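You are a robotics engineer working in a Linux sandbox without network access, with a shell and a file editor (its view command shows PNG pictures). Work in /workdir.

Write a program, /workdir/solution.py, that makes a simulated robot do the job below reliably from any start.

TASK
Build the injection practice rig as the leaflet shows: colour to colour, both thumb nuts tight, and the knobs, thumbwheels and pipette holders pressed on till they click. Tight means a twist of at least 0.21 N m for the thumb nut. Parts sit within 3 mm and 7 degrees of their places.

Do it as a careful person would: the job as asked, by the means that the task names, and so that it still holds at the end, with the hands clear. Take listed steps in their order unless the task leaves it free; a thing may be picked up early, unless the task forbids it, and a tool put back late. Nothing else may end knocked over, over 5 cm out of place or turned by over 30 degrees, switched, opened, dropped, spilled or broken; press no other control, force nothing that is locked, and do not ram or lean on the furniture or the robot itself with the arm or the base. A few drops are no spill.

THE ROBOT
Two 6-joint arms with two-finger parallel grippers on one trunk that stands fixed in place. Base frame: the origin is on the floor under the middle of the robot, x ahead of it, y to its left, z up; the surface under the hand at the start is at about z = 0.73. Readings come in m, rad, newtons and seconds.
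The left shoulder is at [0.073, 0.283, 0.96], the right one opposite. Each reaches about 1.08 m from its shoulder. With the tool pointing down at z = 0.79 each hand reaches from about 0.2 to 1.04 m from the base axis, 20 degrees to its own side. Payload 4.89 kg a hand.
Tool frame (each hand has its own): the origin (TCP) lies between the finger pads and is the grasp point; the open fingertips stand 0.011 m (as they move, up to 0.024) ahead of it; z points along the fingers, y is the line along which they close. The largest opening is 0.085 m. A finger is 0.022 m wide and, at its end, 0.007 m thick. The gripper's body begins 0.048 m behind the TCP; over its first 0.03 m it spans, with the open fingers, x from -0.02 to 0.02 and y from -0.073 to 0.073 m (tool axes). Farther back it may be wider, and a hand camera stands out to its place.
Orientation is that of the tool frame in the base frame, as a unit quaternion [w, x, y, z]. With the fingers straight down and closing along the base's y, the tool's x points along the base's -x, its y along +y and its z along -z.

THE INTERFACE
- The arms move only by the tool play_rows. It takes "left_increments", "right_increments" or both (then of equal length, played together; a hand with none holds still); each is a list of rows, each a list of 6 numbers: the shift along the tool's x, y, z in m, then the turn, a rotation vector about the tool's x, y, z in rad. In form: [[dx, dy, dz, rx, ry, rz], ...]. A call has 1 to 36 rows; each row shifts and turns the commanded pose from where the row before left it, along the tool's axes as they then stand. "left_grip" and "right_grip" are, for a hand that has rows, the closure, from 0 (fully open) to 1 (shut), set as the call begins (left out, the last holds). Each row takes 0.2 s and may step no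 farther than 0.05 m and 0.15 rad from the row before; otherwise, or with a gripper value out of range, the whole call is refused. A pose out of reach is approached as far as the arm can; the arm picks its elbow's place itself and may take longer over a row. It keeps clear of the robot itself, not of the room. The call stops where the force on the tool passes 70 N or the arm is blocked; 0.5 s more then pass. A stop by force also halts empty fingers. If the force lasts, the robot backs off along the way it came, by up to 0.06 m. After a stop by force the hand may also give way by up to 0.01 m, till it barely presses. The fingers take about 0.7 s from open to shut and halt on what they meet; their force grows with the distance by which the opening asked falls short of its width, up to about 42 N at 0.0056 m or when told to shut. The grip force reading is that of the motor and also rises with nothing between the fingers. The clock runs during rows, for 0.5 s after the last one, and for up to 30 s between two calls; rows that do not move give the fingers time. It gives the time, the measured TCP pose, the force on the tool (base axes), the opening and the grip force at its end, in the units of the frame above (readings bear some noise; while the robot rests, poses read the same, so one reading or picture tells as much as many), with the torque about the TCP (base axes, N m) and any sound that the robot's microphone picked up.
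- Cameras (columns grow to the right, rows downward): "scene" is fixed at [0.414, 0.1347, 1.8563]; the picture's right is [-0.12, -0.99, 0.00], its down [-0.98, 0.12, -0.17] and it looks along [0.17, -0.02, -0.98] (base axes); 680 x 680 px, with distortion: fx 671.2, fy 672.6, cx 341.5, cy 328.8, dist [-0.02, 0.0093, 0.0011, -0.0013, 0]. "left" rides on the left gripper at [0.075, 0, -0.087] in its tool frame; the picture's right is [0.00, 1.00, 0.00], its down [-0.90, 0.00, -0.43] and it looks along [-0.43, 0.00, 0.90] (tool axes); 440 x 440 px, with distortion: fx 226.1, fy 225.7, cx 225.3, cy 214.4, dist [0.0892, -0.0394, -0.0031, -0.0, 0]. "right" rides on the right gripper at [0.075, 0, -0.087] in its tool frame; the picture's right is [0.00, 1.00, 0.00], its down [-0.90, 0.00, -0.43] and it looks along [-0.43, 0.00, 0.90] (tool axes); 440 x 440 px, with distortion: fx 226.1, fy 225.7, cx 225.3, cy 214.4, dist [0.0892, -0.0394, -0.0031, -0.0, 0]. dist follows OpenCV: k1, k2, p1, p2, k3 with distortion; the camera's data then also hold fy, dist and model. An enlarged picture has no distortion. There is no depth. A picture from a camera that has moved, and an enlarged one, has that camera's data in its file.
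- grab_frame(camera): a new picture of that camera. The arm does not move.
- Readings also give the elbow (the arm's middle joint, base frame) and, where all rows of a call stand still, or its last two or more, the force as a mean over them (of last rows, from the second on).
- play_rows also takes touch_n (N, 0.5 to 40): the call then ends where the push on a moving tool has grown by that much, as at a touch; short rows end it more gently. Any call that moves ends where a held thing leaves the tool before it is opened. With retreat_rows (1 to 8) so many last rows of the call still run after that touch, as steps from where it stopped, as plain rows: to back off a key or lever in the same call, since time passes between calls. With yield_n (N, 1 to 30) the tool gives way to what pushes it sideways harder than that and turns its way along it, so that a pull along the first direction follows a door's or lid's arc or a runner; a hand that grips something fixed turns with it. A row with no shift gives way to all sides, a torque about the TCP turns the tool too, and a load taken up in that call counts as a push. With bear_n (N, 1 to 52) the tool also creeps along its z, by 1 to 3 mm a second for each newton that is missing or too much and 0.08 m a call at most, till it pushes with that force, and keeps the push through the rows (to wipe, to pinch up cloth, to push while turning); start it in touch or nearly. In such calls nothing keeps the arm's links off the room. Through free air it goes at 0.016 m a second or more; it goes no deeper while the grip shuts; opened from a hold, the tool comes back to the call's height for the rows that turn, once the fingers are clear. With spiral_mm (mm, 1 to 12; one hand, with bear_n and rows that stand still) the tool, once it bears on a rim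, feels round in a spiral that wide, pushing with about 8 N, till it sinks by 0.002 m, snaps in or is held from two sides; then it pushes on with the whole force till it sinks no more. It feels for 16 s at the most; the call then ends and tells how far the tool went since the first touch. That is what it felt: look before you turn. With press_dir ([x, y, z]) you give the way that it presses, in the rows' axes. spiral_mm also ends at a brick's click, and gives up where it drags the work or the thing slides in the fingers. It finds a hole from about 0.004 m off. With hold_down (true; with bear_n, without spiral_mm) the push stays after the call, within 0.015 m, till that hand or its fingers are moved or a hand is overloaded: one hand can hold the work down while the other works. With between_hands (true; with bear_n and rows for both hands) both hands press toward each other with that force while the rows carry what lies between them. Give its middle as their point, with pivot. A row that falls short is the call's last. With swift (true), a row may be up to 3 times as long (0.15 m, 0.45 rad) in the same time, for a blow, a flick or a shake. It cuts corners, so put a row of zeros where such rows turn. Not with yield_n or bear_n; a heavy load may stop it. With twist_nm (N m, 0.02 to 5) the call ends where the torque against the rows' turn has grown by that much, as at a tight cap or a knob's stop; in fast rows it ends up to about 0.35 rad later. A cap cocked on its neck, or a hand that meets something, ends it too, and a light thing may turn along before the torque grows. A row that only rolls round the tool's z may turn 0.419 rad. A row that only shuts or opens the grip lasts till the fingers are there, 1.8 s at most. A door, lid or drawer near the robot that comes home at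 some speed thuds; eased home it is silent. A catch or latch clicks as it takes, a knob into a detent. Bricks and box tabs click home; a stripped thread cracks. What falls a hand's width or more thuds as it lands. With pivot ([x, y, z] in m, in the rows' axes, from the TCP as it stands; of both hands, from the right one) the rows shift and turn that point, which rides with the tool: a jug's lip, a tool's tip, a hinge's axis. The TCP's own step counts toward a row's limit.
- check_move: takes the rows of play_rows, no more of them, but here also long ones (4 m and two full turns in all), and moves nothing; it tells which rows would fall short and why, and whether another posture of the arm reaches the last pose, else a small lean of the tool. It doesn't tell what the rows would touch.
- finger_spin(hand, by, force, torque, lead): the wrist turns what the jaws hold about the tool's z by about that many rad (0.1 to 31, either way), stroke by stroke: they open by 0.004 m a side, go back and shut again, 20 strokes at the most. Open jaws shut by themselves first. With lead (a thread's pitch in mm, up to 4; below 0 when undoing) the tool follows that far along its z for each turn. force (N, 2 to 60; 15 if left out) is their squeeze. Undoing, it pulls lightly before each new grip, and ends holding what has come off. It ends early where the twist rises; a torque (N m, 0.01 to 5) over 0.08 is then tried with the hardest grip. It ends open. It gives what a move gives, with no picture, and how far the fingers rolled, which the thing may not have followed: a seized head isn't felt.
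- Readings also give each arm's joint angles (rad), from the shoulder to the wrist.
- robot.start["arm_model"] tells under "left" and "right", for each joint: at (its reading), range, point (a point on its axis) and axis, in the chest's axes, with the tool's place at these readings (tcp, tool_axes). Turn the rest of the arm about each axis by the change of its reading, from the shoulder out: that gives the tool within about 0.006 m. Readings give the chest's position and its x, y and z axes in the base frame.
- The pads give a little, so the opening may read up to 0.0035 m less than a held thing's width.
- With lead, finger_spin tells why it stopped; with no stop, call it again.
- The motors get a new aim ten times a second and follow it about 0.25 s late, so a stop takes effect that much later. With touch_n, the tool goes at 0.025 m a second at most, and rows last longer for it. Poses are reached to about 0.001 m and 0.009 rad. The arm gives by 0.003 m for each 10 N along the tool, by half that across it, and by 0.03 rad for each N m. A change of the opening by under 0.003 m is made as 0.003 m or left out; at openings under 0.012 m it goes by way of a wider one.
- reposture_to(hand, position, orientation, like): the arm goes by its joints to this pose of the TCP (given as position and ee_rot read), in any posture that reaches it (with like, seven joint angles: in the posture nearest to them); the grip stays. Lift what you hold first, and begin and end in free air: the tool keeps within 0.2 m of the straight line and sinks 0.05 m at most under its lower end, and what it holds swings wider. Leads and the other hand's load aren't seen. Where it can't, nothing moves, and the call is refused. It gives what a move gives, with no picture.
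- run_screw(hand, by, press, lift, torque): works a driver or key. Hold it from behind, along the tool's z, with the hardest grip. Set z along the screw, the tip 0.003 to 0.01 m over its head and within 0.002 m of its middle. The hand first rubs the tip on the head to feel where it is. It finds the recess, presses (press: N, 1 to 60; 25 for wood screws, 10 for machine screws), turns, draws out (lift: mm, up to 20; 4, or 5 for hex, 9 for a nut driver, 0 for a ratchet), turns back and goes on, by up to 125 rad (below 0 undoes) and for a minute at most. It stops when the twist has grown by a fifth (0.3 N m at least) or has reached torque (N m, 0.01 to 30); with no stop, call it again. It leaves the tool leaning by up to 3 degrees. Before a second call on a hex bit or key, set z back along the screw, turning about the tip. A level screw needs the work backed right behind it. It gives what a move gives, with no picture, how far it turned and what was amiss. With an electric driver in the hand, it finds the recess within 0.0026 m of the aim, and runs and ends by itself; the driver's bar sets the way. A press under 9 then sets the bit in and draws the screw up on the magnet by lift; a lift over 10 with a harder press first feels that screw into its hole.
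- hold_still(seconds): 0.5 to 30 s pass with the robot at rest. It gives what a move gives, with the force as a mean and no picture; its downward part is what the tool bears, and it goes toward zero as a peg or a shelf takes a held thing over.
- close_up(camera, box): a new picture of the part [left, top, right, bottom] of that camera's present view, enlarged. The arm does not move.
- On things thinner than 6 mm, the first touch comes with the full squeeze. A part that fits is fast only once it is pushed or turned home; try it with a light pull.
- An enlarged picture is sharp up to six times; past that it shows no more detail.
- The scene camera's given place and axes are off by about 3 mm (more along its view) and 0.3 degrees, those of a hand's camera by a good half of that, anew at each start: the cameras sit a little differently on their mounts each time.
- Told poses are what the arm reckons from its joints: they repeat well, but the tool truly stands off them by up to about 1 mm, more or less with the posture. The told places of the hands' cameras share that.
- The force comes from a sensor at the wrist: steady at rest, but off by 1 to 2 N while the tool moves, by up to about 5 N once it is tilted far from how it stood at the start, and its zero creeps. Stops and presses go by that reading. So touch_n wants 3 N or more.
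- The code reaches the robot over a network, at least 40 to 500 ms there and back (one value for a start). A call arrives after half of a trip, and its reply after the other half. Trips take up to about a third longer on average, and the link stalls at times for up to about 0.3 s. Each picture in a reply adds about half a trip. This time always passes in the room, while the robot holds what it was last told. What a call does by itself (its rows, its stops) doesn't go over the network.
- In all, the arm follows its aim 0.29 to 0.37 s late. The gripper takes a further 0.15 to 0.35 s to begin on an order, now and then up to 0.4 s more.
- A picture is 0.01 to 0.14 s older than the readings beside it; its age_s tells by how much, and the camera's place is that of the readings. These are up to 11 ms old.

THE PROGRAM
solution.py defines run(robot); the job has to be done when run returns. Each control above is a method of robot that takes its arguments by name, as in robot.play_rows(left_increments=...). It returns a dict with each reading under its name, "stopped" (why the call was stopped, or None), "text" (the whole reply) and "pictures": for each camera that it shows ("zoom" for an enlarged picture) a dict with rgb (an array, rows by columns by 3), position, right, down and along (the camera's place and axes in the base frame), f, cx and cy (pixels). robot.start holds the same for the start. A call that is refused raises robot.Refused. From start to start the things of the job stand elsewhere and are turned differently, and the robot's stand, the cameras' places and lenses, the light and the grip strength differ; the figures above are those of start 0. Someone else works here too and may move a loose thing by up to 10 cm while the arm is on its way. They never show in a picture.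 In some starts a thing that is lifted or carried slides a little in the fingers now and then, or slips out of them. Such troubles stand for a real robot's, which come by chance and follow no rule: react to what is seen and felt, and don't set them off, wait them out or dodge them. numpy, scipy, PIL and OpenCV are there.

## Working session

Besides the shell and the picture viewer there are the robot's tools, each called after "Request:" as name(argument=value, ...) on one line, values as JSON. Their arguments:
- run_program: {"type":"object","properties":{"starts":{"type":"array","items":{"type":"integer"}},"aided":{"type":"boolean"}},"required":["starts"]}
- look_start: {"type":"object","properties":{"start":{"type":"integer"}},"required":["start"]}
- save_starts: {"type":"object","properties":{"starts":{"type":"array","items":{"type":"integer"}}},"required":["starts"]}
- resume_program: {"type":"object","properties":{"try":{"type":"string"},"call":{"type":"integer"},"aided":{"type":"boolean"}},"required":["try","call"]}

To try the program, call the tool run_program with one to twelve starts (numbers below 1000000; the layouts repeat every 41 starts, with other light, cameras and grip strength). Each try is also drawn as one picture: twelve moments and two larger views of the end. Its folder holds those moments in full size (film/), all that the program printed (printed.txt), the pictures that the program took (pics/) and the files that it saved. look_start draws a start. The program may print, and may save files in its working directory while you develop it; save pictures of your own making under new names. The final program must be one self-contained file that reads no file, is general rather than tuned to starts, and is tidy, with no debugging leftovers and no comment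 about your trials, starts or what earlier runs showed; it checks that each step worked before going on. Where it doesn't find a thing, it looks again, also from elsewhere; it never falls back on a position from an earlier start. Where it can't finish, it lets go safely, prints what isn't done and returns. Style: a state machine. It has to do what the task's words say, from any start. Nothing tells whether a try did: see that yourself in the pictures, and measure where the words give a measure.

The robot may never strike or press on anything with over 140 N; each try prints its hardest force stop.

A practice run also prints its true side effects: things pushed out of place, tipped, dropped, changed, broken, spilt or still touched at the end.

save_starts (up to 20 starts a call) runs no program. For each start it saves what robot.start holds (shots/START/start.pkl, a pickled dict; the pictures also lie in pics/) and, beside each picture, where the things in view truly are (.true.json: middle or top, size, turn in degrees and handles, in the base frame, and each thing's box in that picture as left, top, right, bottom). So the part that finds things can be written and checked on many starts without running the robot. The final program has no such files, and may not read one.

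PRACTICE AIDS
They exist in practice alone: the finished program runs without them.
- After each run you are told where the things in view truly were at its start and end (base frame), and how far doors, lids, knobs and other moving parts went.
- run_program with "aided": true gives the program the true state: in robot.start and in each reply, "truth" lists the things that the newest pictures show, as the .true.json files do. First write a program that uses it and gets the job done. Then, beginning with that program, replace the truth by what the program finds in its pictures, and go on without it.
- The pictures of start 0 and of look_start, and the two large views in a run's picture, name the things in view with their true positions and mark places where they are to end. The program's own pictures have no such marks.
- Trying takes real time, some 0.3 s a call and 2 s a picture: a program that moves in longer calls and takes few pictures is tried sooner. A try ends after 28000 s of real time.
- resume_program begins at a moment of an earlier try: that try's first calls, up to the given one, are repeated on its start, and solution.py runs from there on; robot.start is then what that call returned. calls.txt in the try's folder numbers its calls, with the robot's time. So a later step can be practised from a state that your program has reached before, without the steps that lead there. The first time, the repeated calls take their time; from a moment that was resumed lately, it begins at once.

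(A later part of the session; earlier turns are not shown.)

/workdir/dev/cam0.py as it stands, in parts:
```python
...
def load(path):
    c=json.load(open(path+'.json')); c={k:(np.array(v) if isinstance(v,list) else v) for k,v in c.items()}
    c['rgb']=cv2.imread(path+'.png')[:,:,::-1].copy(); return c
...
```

View /workdir/tmp/a.png

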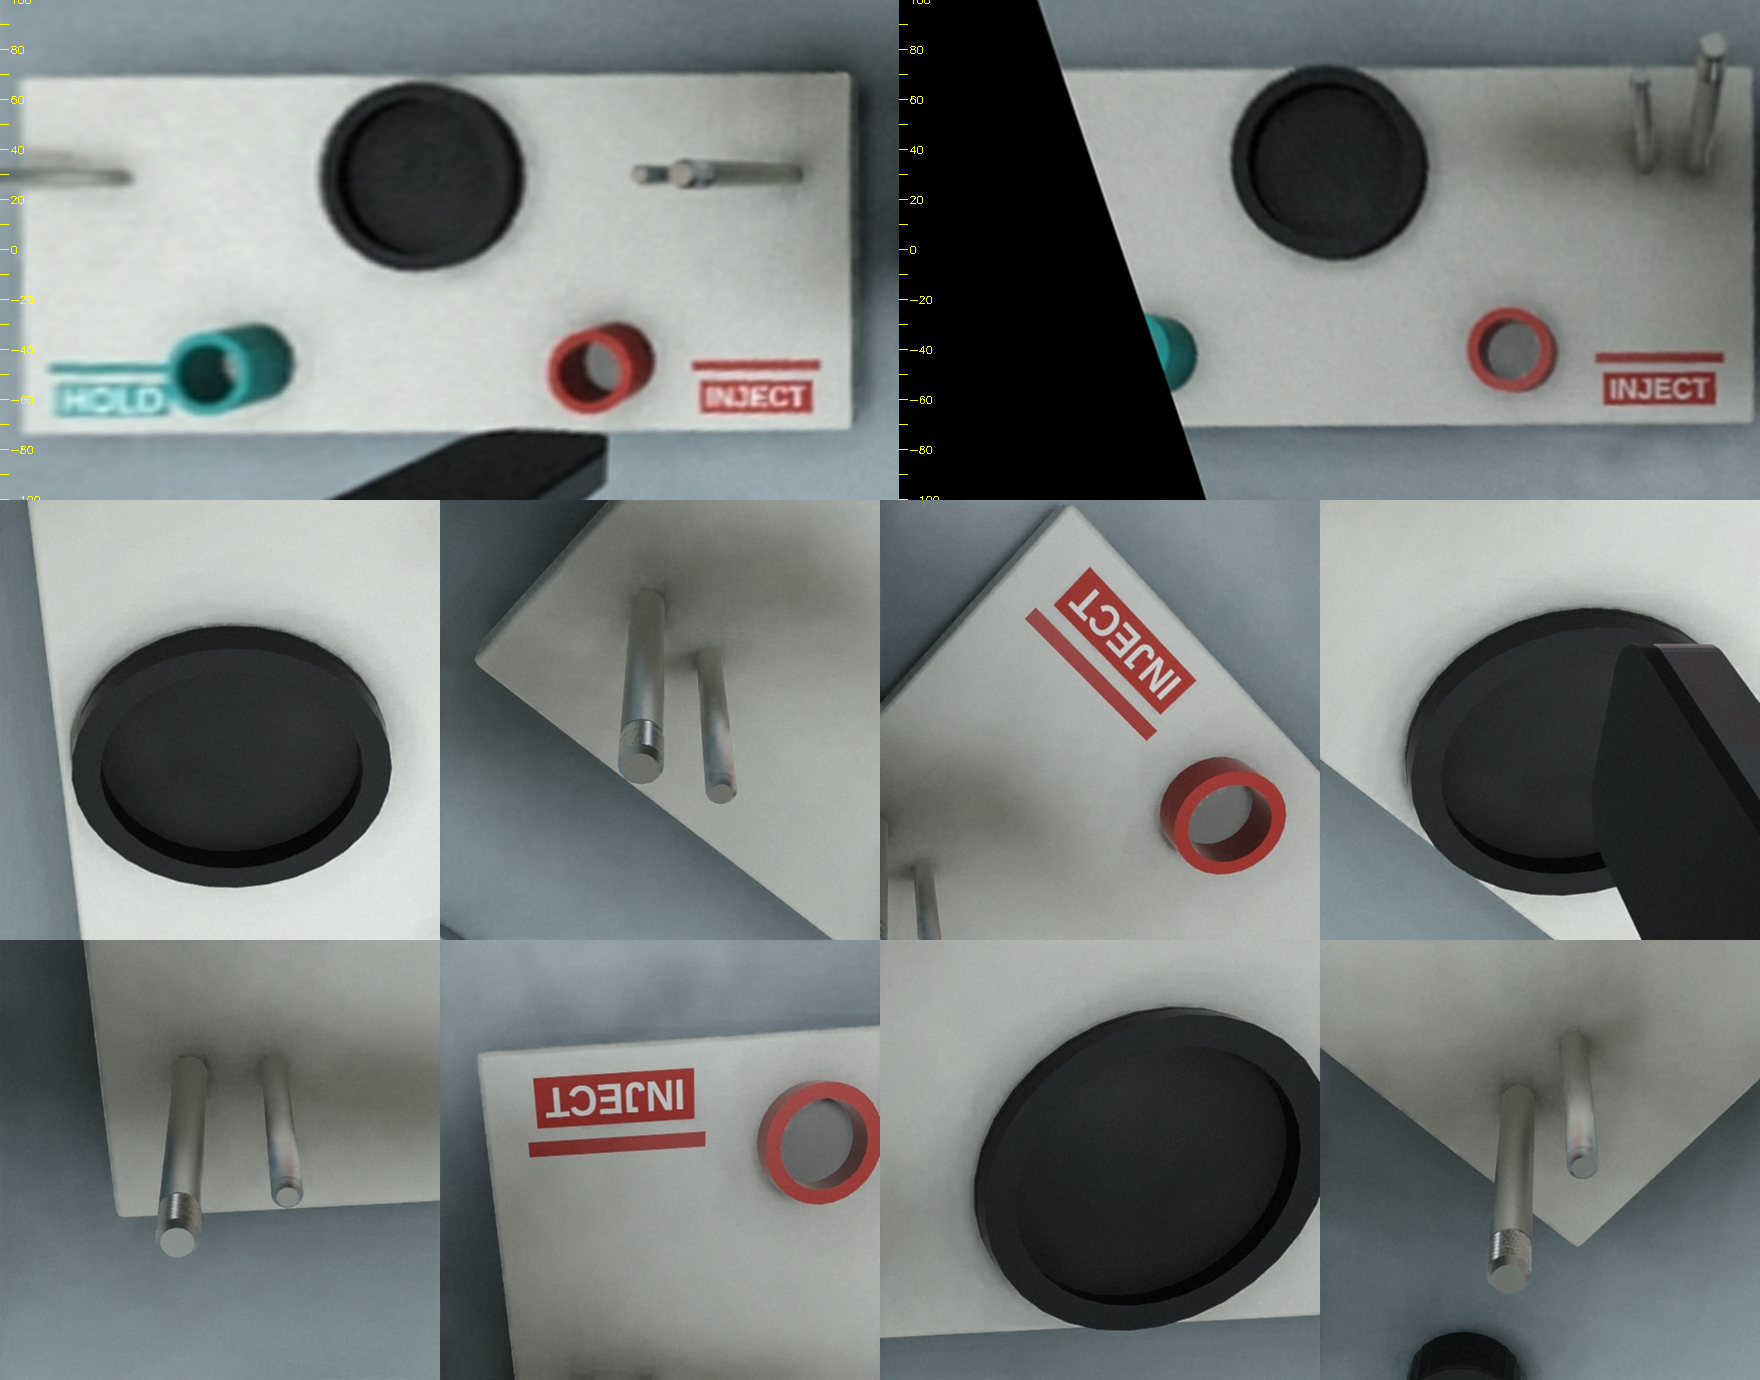

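```bash
cd /workdir; mkdir -p src; cat > src/10_geom.py <<'E'
import itertools

import cv2
import numpy as np
from scipy.spatial.transform import Rotation

MM = 0.001
DEG = np.pi / 180
BENCH_Z = 0.73
inv = np.linalg.inv
norm = np.linalg.norm


# ---------------------------------------------------------------- poses (4 x 4 matrices)

def pose(x=0.0, y=0.0, z=0.0, yaw=0.0):
    c, s = np.cos(yaw), np.sin(yaw)
    return np.array([[c, -s, 0, x], [s, c, 0, y], [0, 0, 1, z], [0, 0, 0, 1.0]])


def twist(six):
    """The pose that a shift and a rotation vector stand for."""
    out = np.eye(4)
    out[:3, :3] = cv2.Rodrigues(np.array(six[3:], float))[0]
    out[:3, 3] = six[:3]
    return out


def untwist(frame):
    return np.r_[frame[:3, 3], Rotation.from_matrix(frame[:3, :3]).as_rotvec()]


def pitch(angle):
    return twist([0, 0, 0, 0, angle, 0])


def raised(frame, height):
    return pose(z=height) @ frame


def apply(frame, points):
    return np.asarray(points) @ frame[:3, :3].T + frame[:3, 3]


def yaw_of(frame):
    return np.arctan2(frame[1, 0], frame[0, 0])


def wrap(angle):
    return (angle + np.pi) % (2 * np.pi) - np.pi


def apart(a, b):
    """Level distance between two poses."""
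    return norm(a[:2, 3] - b[:2, 3])


def lean_of(frame):
    return np.arccos(np.clip(frame[2, 2], -1, 1))


DOWN = np.diag([1.0, -1.0, -1.0, 1.0])
E
cat > src/20_shape.py <<'E'


# ---------------------------------------------------------------- shapes

class Shape:
    """A rigid thing as edges, round rods, solids and coloured spots. It is built in mm, with z up from its foot."""

    def __init__(self, step=2.0):
        self.step = step
        self.points, self.tangents = np.zeros((0, 3)), np.zeros((0, 3))
        self.marks = np.zeros(0, int)
        self.rods, self.boxes, self.drums, self.spots = [], [], [], []

    def add(self, points, tangents, mark):
        self.points = np.vstack([self.points, points * MM])
        self.tangents = np.vstack([self.tangents, tangents])
        self.marks = np.r_[self.marks, [mark] * len(points)].astype(int)

    def along(self, a, b):
        a, b = np.array(a, float), np.array(b, float)
        count = max(2, int(norm(b - a) / self.step + 0.37))
        return a + np.outer((np.arange(count) + 0.5) / count, b - a), (b - a) / norm(b - a)

    def line(self, a, b, mark=0):
        points, way = self.along(a, b)
        self.add(points, np.tile(way, (len(points), 1)), mark)

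    def rectangle(self, x0, x1, y0, y1, z, mark=0):
        corners = [(x0, y0, z), (x1, y0, z), (x1, y1, z), (x0, y1, z)]
        for a, b in zip(corners, corners[1:] + corners[:1]):
            self.line(a, b, mark)

    def circle(self, x, y, z, radius, mark=0):
        count = max(20, int(2 * np.pi * radius / self.step + 0.37))
        a = np.arange(count) * 2 * np.pi / count
        self.add(np.c_[x + radius * np.cos(a), y + radius * np.sin(a), z + 0 * a],
                 np.c_[-np.sin(a), np.cos(a), 0 * a], mark)

    def rod(self, a, b, radius):
        points, way = self.along(a, b)
        self.rods.append((points * MM, way, radius * MM))

    def box(self, x0, x1, y0, y1, z0, z1):
        self.boxes.append(np.sort([[x0, y0, z0], [x1, y1, z1]], axis=0) * MM)

    def drum(self, x, y, radius, z0, z1):
        self.drums.append(np.array([x, y, radius, z0, z1]) * MM)

    def spot(self, colour, points):
        self.spots.append((colour, np.array(points, float) * MM))

    def outline(self, eye):
        """Edge points, their tangents and their marks, as seen from a place in the shape's own frame."""
        points, tangents, marks = [self.points], [self.tangents], [self.marks]
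        for axis, way, radius in self.rods:
            out = eye - axis[0]
            out = out - way * (out @ way)
            near = min(radius / max(norm(out), 1e-6), 1.0)
            out /= max(norm(out), 1e-6)
            for side in (1, -1):
                points.append(axis + radius * (near * out + side * np.sqrt(1 - near ** 2) * np.cross(way, out)))
                tangents.append(np.tile(way, (len(axis), 1)))
                marks.append(np.zeros(len(axis), int))
        points, tangents, marks = np.vstack(points), np.vstack(tangents), np.concatenate(marks)
        return points, tangents, marks

    def hides(self, eye, points, grow):
        """Which of the points lie behind one of the solids, these grown by so much."""
        ray = points - eye
        ray[np.abs(ray) < 1e-9] = 1e-9
        hidden = np.zeros(len(points), bool)
        for low, high in self.boxes:
            a, b = (low - grow - eye) / ray, (high + grow - eye) / ray
            hidden |= np.maximum(np.minimum(a, b).max(1), 0) < np.minimum(np.maximum(a, b).min(1), 1)
        for x, y, radius, z0, z1 in self.drums:
            off = eye[:2] - (x, y)
            square = (ray[:, :2] ** 2).sum(1)
            middle = -ray[:, :2] @ off / square
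            half = np.sqrt(np.maximum(middle ** 2 - (off @ off - (radius + grow) ** 2) / square, 0))
            a, b = (z0 - grow - eye[2]) / ray[:, 2], (z1 + grow - eye[2]) / ray[:, 2]
            hidden |= (np.maximum(np.maximum(middle - half, np.minimum(a, b)), 0)
                       < np.minimum(np.minimum(middle + half, np.maximum(a, b)), 1))
        return hidden

    def distance(self, points):
        """How far each point is from the solids; below zero inside."""
        gaps = [np.full(len(points), 1.0)]
        for low, high in self.boxes:
            out = np.maximum(low - points, points - high)
            gaps.append(norm(np.maximum(out, 0), axis=1) + np.minimum(out.max(1), 0))
        for x, y, radius, z0, z1 in self.drums:
            out = np.c_[norm(points[:, :2] - (x, y), axis=1) - radius, np.maximum(z0 - points[:, 2], points[:, 2] - z1)]
            gaps.append(norm(np.maximum(out, 0), axis=1) + np.minimum(out.max(1), 0))
        return np.min(gaps, axis=0)
E
cat > dev/measure.py <<'E'
import sys,pickle
exec(open('/workdir/src/10_geom.py').read()); exec(open('/workdir/src/20_shape.py').read())
class V:
    def __init__(s,pic,hand='right',width=0.085):
        s.rgb=pic['rgb']; s.f=pic['f']; s.c=np.array([pic['cx'],pic['cy']]); s.full='dist' in pic
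        if s.full:
            K=np.array([[pic['f'],0,pic['cx']],[0,pic['fy'],pic['cy']],[0,0,1]]); K2=K.copy();K2[1,1]=K[0,0]
            s.rgb=cv2.undistort(s.rgb,K,np.array(pic['dist'],float),None,K2)
        T=np.eye(4);T[:3,:3]=Rotation.from_matrix(np.stack([pic['right'],pic['down'],pic['along']],1)).as_matrix();T[:3,3]=pic['position'];s.told=T
        s.img=cv2.GaussianBlur(s.rgb.astype(np.float32),(0,0),0.7); s.hand=hand
    def proj(s,Xc): return Xc[:,:2]/Xc[:,2:]*s.f+s.c
MOUNT=np.eye(4);MOUNT[:3,:3]=Rotation.from_matrix(np.array([[0,1,0],[-0.903,0,-0.43],[-0.43,0,0.903]]).T).as_matrix();MOUNT[:3,3]=[0.074,0,-0.0875]
def fingers(w):
    s=Shape(); tip=11+np.sqrt(57.5**2-(37-(85-w)/2)**2)-44
    for k in (1,-1):
        s.box(-12,12,k*w/2,k*(w/2+9),tip-20,tip); s.box(-14,14,k*w/2,k*(w/2+27),tip-55,tip-15); s.box(-20,20,0,k*(w/2+30),-80,tip-52)
    s.drum(0,0,38,-200,-62)
    return s
def seek(v,uv,n,reach):
    reach=int(np.ceil(reach)); st=np.arange(-reach-2,reach+3); t=np.c_[-n[:,1],n[:,0]]
    prof=0
    for k in (-1.5,0,1.5):
        g=(uv[:,None]+st[None,:,None]*n[:,None]+k*t[:,None]).astype(np.float32)
        prof=prof+cv2.remap(v.img,g[...,0],g[...,1],cv2.INTER_LINEAR,borderMode=cv2.BORDER_REPLICATE)/3
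    g=norm(prof[:,2:]-prof[:,:-2],axis=2)/(prof.mean((1,2))[:,None]+25)
    a,b,c=g[:,:-2],g[:,1:-1],g[:,2:]
    val=np.where((b>=a)&(b>c),b/(b+0.15),0)*np.exp(-(st[2:-2]/(reach+1))**2)
    i=val.argmax(1);r=np.arange(len(i)); a,b,c=a[r,i],b[r,i],c[r,i]
    off=st[2:-2][i]+0.5*(a-c)/np.minimum(a-2*b+c,-1e-6)
    return np.where(val[r,i]>0,off,0),np.where(val[r,i]>0,b,0)
def measure(views,build,P,free,reaches=(3,2,1.5,1,0.7,0.5,0.5,0.4),sig=None,draw=None,block=None):
    """P: dict of params (mm/deg); includes x,y,z,yaw,cx..; build(P)->Shape"""
    P=dict(P);P0=dict(P); sig=sig or {}
    def tf(P,v,i):
        C=v.told@twist(np.array([P.get(v.hand[0]+k,0)*u for k,u in zip(('cx','cy','cz','crx','cry','crz'),[MM]*3+[DEG]*3)]))
        O=pose(P['x']*MM+P.get('dx%d'%i,0)*MM,P['y']*MM+P.get('dy%d'%i,0)*MM,P['z']*MM+P.get('dz%d'%i,0)*MM)@twist([0,0,0,P.get('tx',0)*DEG,P.get('ty',0)*DEG,0])@pose(yaw=P['yaw']*DEG)
        return inv(C)@O
    def pr(P,sh,v,i):
        T=tf(P,v,i); eye=inv(T)[:3,3]; X,D,m=sh.outline(eye)
        o=np.array([P.get('pu',0),P.get('pv',0)])*(not v.full)+np.array([P.get('fu',0),P.get('fv',0)])*(v.f/226.1)
        Xc=apply(T,X); Xc[:,2]=np.maximum(Xc[:,2],1e-3)
        uv=(v.proj(Xc)-v.c)*(1+P.get('fs',0)/100)+v.c+o
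        return uv,T,eye,X,D,Xc
    FG=fingers(85)
    for it,reach in enumerate(reaches):
        sh=build(P); Js=[];rs=[];ws=[];dr=[]
        pert=[]
        for k in free:
            Q=dict(P);Q[k]=Q.get(k,0)+1e-3; pert.append((Q,build(Q) if k in getattr(build,'dims',Q) else sh))
        for i,v in enumerate(views):
            uv,T,eye,X,D,Xc=pr(P,sh,v,i)
            t=v.proj(apply(T,X+D*1e-4))-v.proj(apply(T,X)); t/=norm(t,axis=1)[:,None]+1e-12; n=np.c_[-t[:,1],t[:,0]]
            H=v.rgb.shape[0]
            ok=~sh.hides(eye,X,-0.00015)&(uv>6).all(1)&(uv<H-7).all(1)&(Xc[:,2]>0.02)
            if v.hand!='scene': ok&=~FG.hides(MOUNT[:3,3],apply(MOUNT,Xc),0.002)
            if ok.sum()<3: dr.append(None); continue
            px=v.f/np.median(Xc[ok,2])*MM
            rr=max(2,reach*px)
            off,s=seek(v,uv[ok],n[ok],rr)
            w=np.clip(s/0.12,0,1)**2*np.clip(1-(off/(rr+0.5))**2,0,1)**2*(s>0.03)/(0.5**2+(0.06*px)**2)
            J=np.stack([((pr(Q,q,v,i)[0][ok]-uv[ok])*n[ok]).sum(1)/1e-3 for Q,q in pert],1)
            Js.append(J);rs.append(off);ws.append(w);dr.append((uv[ok],n[ok],off,w))
        J=np.vstack(Js);r=np.concatenate(rs);w=np.concatenate(ws)
        pw=np.array([1/sig.get(k,sig.get(k[:2],3.))**2 for k in free]); d0=np.array([P0.get(k,0)-P.get(k,0) for k in free])
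        A=J.T@(J*w[:,None])+np.diag(pw); dx=np.linalg.solve(A,J.T@(w*r)+pw*d0)
        for k,d in zip(free,dx): P[k]=P.get(k,0)+d
    sd=np.sqrt(np.diag(inv(A)))
    print('rms px',np.sqrt((w*r*r).sum()/w.sum()).round(3),' '.join(f'{k}={P[k]:.2f}({s:.2f})' for k,s in zip(free,sd)))
    if draw:
        ims=[]
        for v,d in zip(views,dr):
            im=cv2.resize(v.rgb[:,:,::-1],(660,660),interpolation=cv2.INTER_CUBIC); k=660/v.rgb.shape[0]
            if d:
                for p,n,o,w in zip(*d):
                    q=(p+0.5)*k-0.5
                    cv2.circle(im,tuple((q*16).astype(int).tolist()),18,(0,255,0) if w>0.3*d[3].max() else (255,0,255),-1,cv2.LINE_AA,4)
            ims.append(im)
        while len(ims)%3: ims.append(ims[0]*0)
        cv2.imwrite(draw,np.vstack([np.hstack(ims[i:i+3]) for i in range(0,len(ims),3)]))
    return P
E
cat > dev/m_base.py <<'E'
from measure import *
L=pickle.load(open('/workdir/runs/005_start5/log.pkl','rb'))
def base(P):
    s=Shape(3); h=P['h']
    s.rectangle(-P['L'],P['L'],-P['W'],P['W'],h); s.box(-P['L'],P['L'],-P['W'],P['W'],0,h)
    s.circle(0,P['ry'],P['rh'],P['rr']); s.circle(0,P['ry'],h,P['rr']); s.circle(0,P['ry'],P['rh'],P['ri']); s.drum(0,P['ry'],P['rr'],h,P['rh'])
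    for k in (1,-1):
        x=k*P['sx']
        s.circle(x,P['sy'],P['sh'],P['so']);s.circle(x,P['sy'],P['sh'],P['si']);s.circle(x,P['sy'],h,P['so']);s.drum(x,P['sy'],P['so'],h,P['sh'])
        s.rectangle(k*P['l0'],k*P['l1'],P['l2'],P['l3'],h);s.rectangle(k*P['b0'],k*P['b1'],P['b2'],P['b3'],h)
        s.circle(k*P['px'],P['py'],P['ph'],P['pt']); s.rod((k*P['px'],P['py'],h+5),(k*P['px'],P['py'],P['ph']-3),P['pr']); s.drum(k*P['px'],P['py'],P['pr']-0.3,h,P['ph']-2)
        s.circle(k*P['qx'],P['py'],P['qh'],P['qt']); s.rod((k*P['qx'],P['py'],h+5),(k*P['qx'],P['py'],P['qh']-3),P['qr']); s.drum(k*P['qx'],P['py'],P['qr']-0.3,h,P['qh']-2)
    return s
dims=dict(h=14,L=162,W=70,ry=30,rh=20,rr=36.5,ri=30,sx=68,sy=-41,sh=26,so=15.5,si=11.5,l0=100,l1=144,l2=-64,l3=-51,b0=97,b1=147,b2=-46,b3=-42,px=137,py=30,ph=93,pt=3,pr=4,qx=117,qh=76,qt=2,qr=3)
base.dims=dims
if __name__=='__main__':
    views=[V(L[i]['pic']) for i in list(range(45,65))+[13,21,28,40,43]]
    P=dict(x=581,y=222,z=730,yaw=-87,**dims)
    cam=['rcx','rcy','rcz','rcrx','rcry','rcrz']
    sig=dict(rcrx=0.3,rcry=0.3,rcrz=0.3)
    P=measure(views,base,P,['x','y','z','yaw']+cam,(5,4,3,2,2),sig=sig)
    fr=[k for k in dims if k!='h']
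    P=measure(views,base,P,['x','y','z','yaw']+cam+fr,(3,2,2,1.5,1,1,0.7),sig=sig)
    P=measure(views,base,P,['x','y','z','yaw','tx','ty','pu','pv','fu','fv','fs']+cam+fr,(1,0.7,0.5,0.5),sig=sig,draw='/workdir/tmp/a.png')
    pickle.dump(P,open('/workdir/tmp/Pbase.pkl','wb'))
    im=cv2.imread('/workdir/tmp/a.png'); cv2.imwrite('/workdir/tmp/a.png',im[:1980])
E
cd dev; time python3 m_base.py
```

```text
rms px 1.637 x=581.32(0.03) y=221.06(0.01) z=722.37(1.45) yaw=-86.73(0.01) rcx=2.20(0.03) rcy=-4.19(0.63) rcz=9.52(1.31) rcrx=-0.11(0.01) rcry=-0.66(0.01) rcrz=-0.21(0.01)
rms px 0.602 x=581.59(0.03) y=222.66(0.03) z=721.73(1.39) yaw=-86.95(0.01) rcx=-0.50(0.03) rcy=-5.65(0.60) rcz=11.60(1.26) rcrx=-0.12(0.01) rcry=-0.11(0.01) rcrz=0.23(0.01) L=161.84(0.03) W=69.47(0.01) ry=30.01(0.02) rh=16.29(0.03) rr=36.47(0.01) ri=30.19(0.01) sx=70.32(0.02) sy=-41.98(0.01) sh=28.31(0.04) so=15.37(0.01) si=11.43(0.01) l0=103.19(0.04) l1=147.11(0.05) l2=-62.54(0.02) l3=-49.65(0.02) b0=100.23(0.06) b1=150.20(0.06) b2=-46.02(0.02) b3=-42.05(0.02) px=140.19(0.03) py=29.85(0.01) ph=91.24(0.04) pt=3.02(0.01) pr=3.92(0.01) qx=120.19(0.03) qh=77.49(0.04) qt=2.21(0.01) qr=2.93(0.01)
rms px 0.513 x=581.31(0.03) y=222.66(0.03) z=713.84(1.42) yaw=-86.84(0.01) tx=0.21(0.01) ty=0.01(0.01) pu=0.94(0.05) pv=1.25(0.05) fu=-0.29(0.06) fv=-1.28(0.15) fs=-0.57(0.10) rcx=-0.80(0.04) rcy=-9.62(0.62) rcz=20.57(1.33) rcrx=0.05(0.03) rcry=-0.06(0.01) rcrz=0.15(0.01) L=161.91(0.04) W=69.49(0.02) ry=29.99(0.02) rh=16.18(0.04) rr=36.49(0.01) ri=30.14(0.02) sx=70.26(0.03) sy=-41.97(0.02) sh=28.00(0.04) so=15.40(0.01) si=11.43(0.01) l0=103.16(0.05) l1=147.10(0.05) l2=-62.57(0.02) l3=-49.67(0.02) b0=100.23(0.06) b1=150.21(0.06) b2=-46.04(0.02) b3=-42.07(0.02) px=140.02(0.04) py=29.89(0.02) ph=91.00(0.05) pt=2.98(0.01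) pr=3.92(0.01) qx=120.09(0.04) qh=77.26(0.05) qt=2.08(0.01) qr=2.93(0.01)
real	0m13.992s
user	0m14.608s
sys	0m0.516s
```

View /workdir/tmp/a.png

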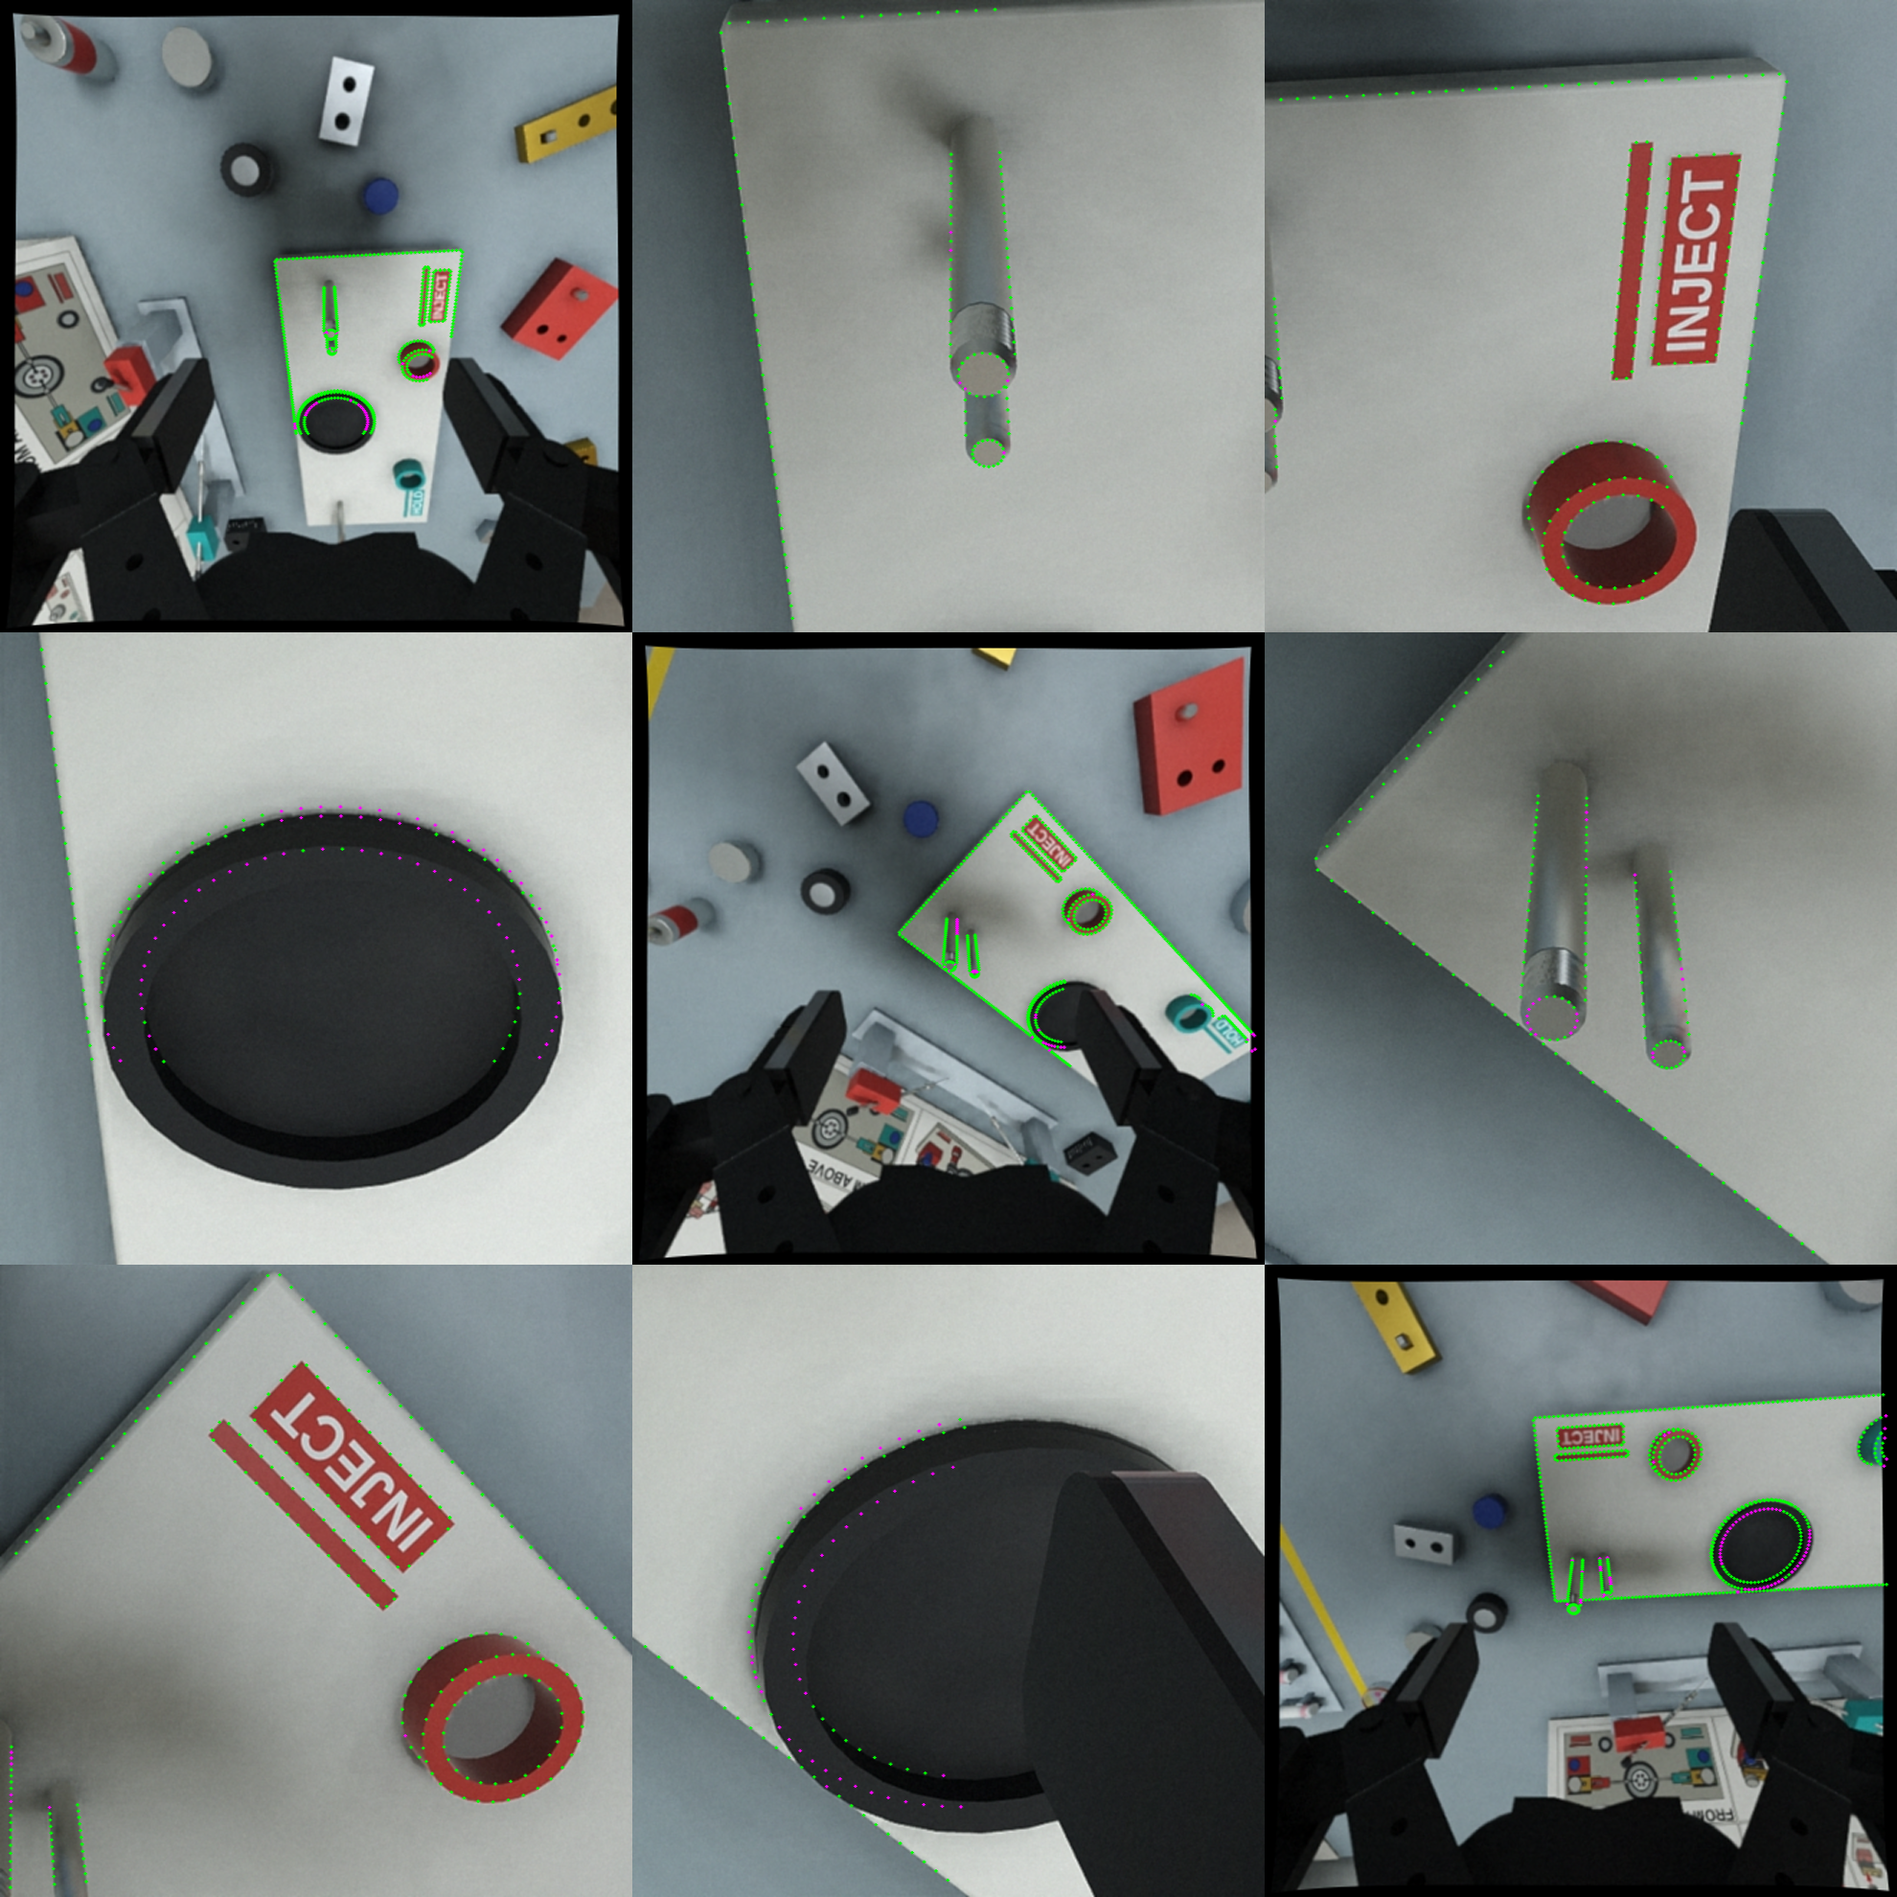

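```bash
cd /workdir/dev; python3 - <<'E'
import re
s=open('measure.py').read()
s=s.replace("s.box(-20,20,0,k*(w/2+30),-80,tip-52)","s.box(-20,20,k*w/4,k*(w/2+30),-80,tip-52)")
open('measure.py','w').write(s)
s=open('m_base.py').read()
s=s.replace("h=14,L=162,W=70,ry=30,rh=20,rr=36.5,ri=30,sx=68,sy=-41,sh=26,so=15.5,si=11.5,l0=100,l1=144,l2=-64,l3=-51,b0=97,b1=147,b2=-46,b3=-42,px=137,py=30,ph=93,pt=3,pr=4,qx=117,qh=76","h=16,L=162,W=69.5,ry=30,rh=23,rr=36.5,ri=29.5,sx=70,sy=-42,sh=30,so=15.5,si=11.5,l0=103,l1=147,l2=-62.5,l3=-49.5,b0=100,b1=150,b2=-46,b3=-42,px=140,py=30,ph=93,pt=3,pr=4,qx=120,qh=79")
s=s.replace("sig=dict(rcrx","sig=dict(z=0.001,sx=0.001,px=0.001,rcrx")
s=s.replace("h); s.box(-P['L']","h); s.rectangle(-162,162,-70,70,P['bot']); s.box(-P['L']").replace("dims=dict(","dims=dict(bot=3,")
s=s.replace("'tx','ty','pu','pv','fu','fv','fs'","'tx','ty','fu','fv'")
open('m_base.py','w').write(s)
E
python3 m_base.py; python3 -c "
import cv2;im=cv2.imread('/workdir/tmp/a.png');cv2.imwrite('/workdir/tmp/a.png',im[:1320,:1320])"
```

```text
rms px 0.973 x=581.61(0.02) y=222.68(0.01) z=730.00(0.00) yaw=-87.02(0.01) rcx=0.06(0.03) rcy=-0.23(0.02) rcz=2.33(0.01) rcrx=0.17(0.00) rcry=-0.25(0.01) rcrz=0.26(0.01)
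rms px 0.558 x=581.47(0.02) y=222.45(0.01) z=730.00(0.00) yaw=-86.94(0.01) rcx=-0.31(0.03) rcy=-0.19(0.03) rcz=1.79(0.02) rcrx=0.11(0.01) rcry=-0.17(0.01) rcrz=0.22(0.01) bot=5.41(0.07) L=161.71(0.01) W=69.63(0.01) ry=30.00(0.01) rh=24.49(0.03) rr=35.81(0.01) ri=29.48(0.01) sx=70.00(0.00) sy=-42.03(0.01) sh=30.41(0.03) so=15.40(0.01) si=11.46(0.01) l0=102.96(0.04) l1=147.00(0.04) l2=-62.70(0.02) l3=-49.77(0.02) b0=100.00(0.05) b1=150.07(0.05) b2=-46.13(0.02) b3=-42.15(0.02) px=140.00(0.00) py=29.92(0.01) ph=93.89(0.04) pt=3.01(0.01) pr=3.92(0.01) qx=120.04(0.01) qh=80.12(0.04) qt=2.13(0.01) qr=2.93(0.01)
rms px 0.515 x=581.44(0.02) y=222.50(0.01) z=730.00(0.00) yaw=-86.93(0.01) tx=0.07(0.01) ty=0.11(0.01) fu=-0.28(0.05) fv=0.19(0.06) rcx=-0.50(0.03) rcy=-0.16(0.05) rcz=1.66(0.04) rcrx=0.08(0.01) rcry=-0.19(0.01) rcrz=0.23(0.01) bot=5.48(0.08) L=161.76(0.02) W=69.67(0.01) ry=29.97(0.01) rh=24.59(0.03) rr=35.82(0.01) ri=29.48(0.01) sx=70.00(0.00) sy=-42.09(0.02) sh=30.45(0.04) so=15.40(0.01) si=11.46(0.01) l0=102.91(0.04) l1=147.05(0.04) l2=-62.76(0.02) l3=-49.83(0.02) b0=99.99(0.05) b1=150.09(0.05) b2=-46.19(0.02) b3=-42.21(0.02) px=140.00(0.00) py=29.81(0.02) ph=94.10(0.04) pt=2.99(0.01) pr=3.93(0.01) qx=120.02(0.01) qh=80.27(0.04) qt=2.08(0.01) qr=2.95(0.01)
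```

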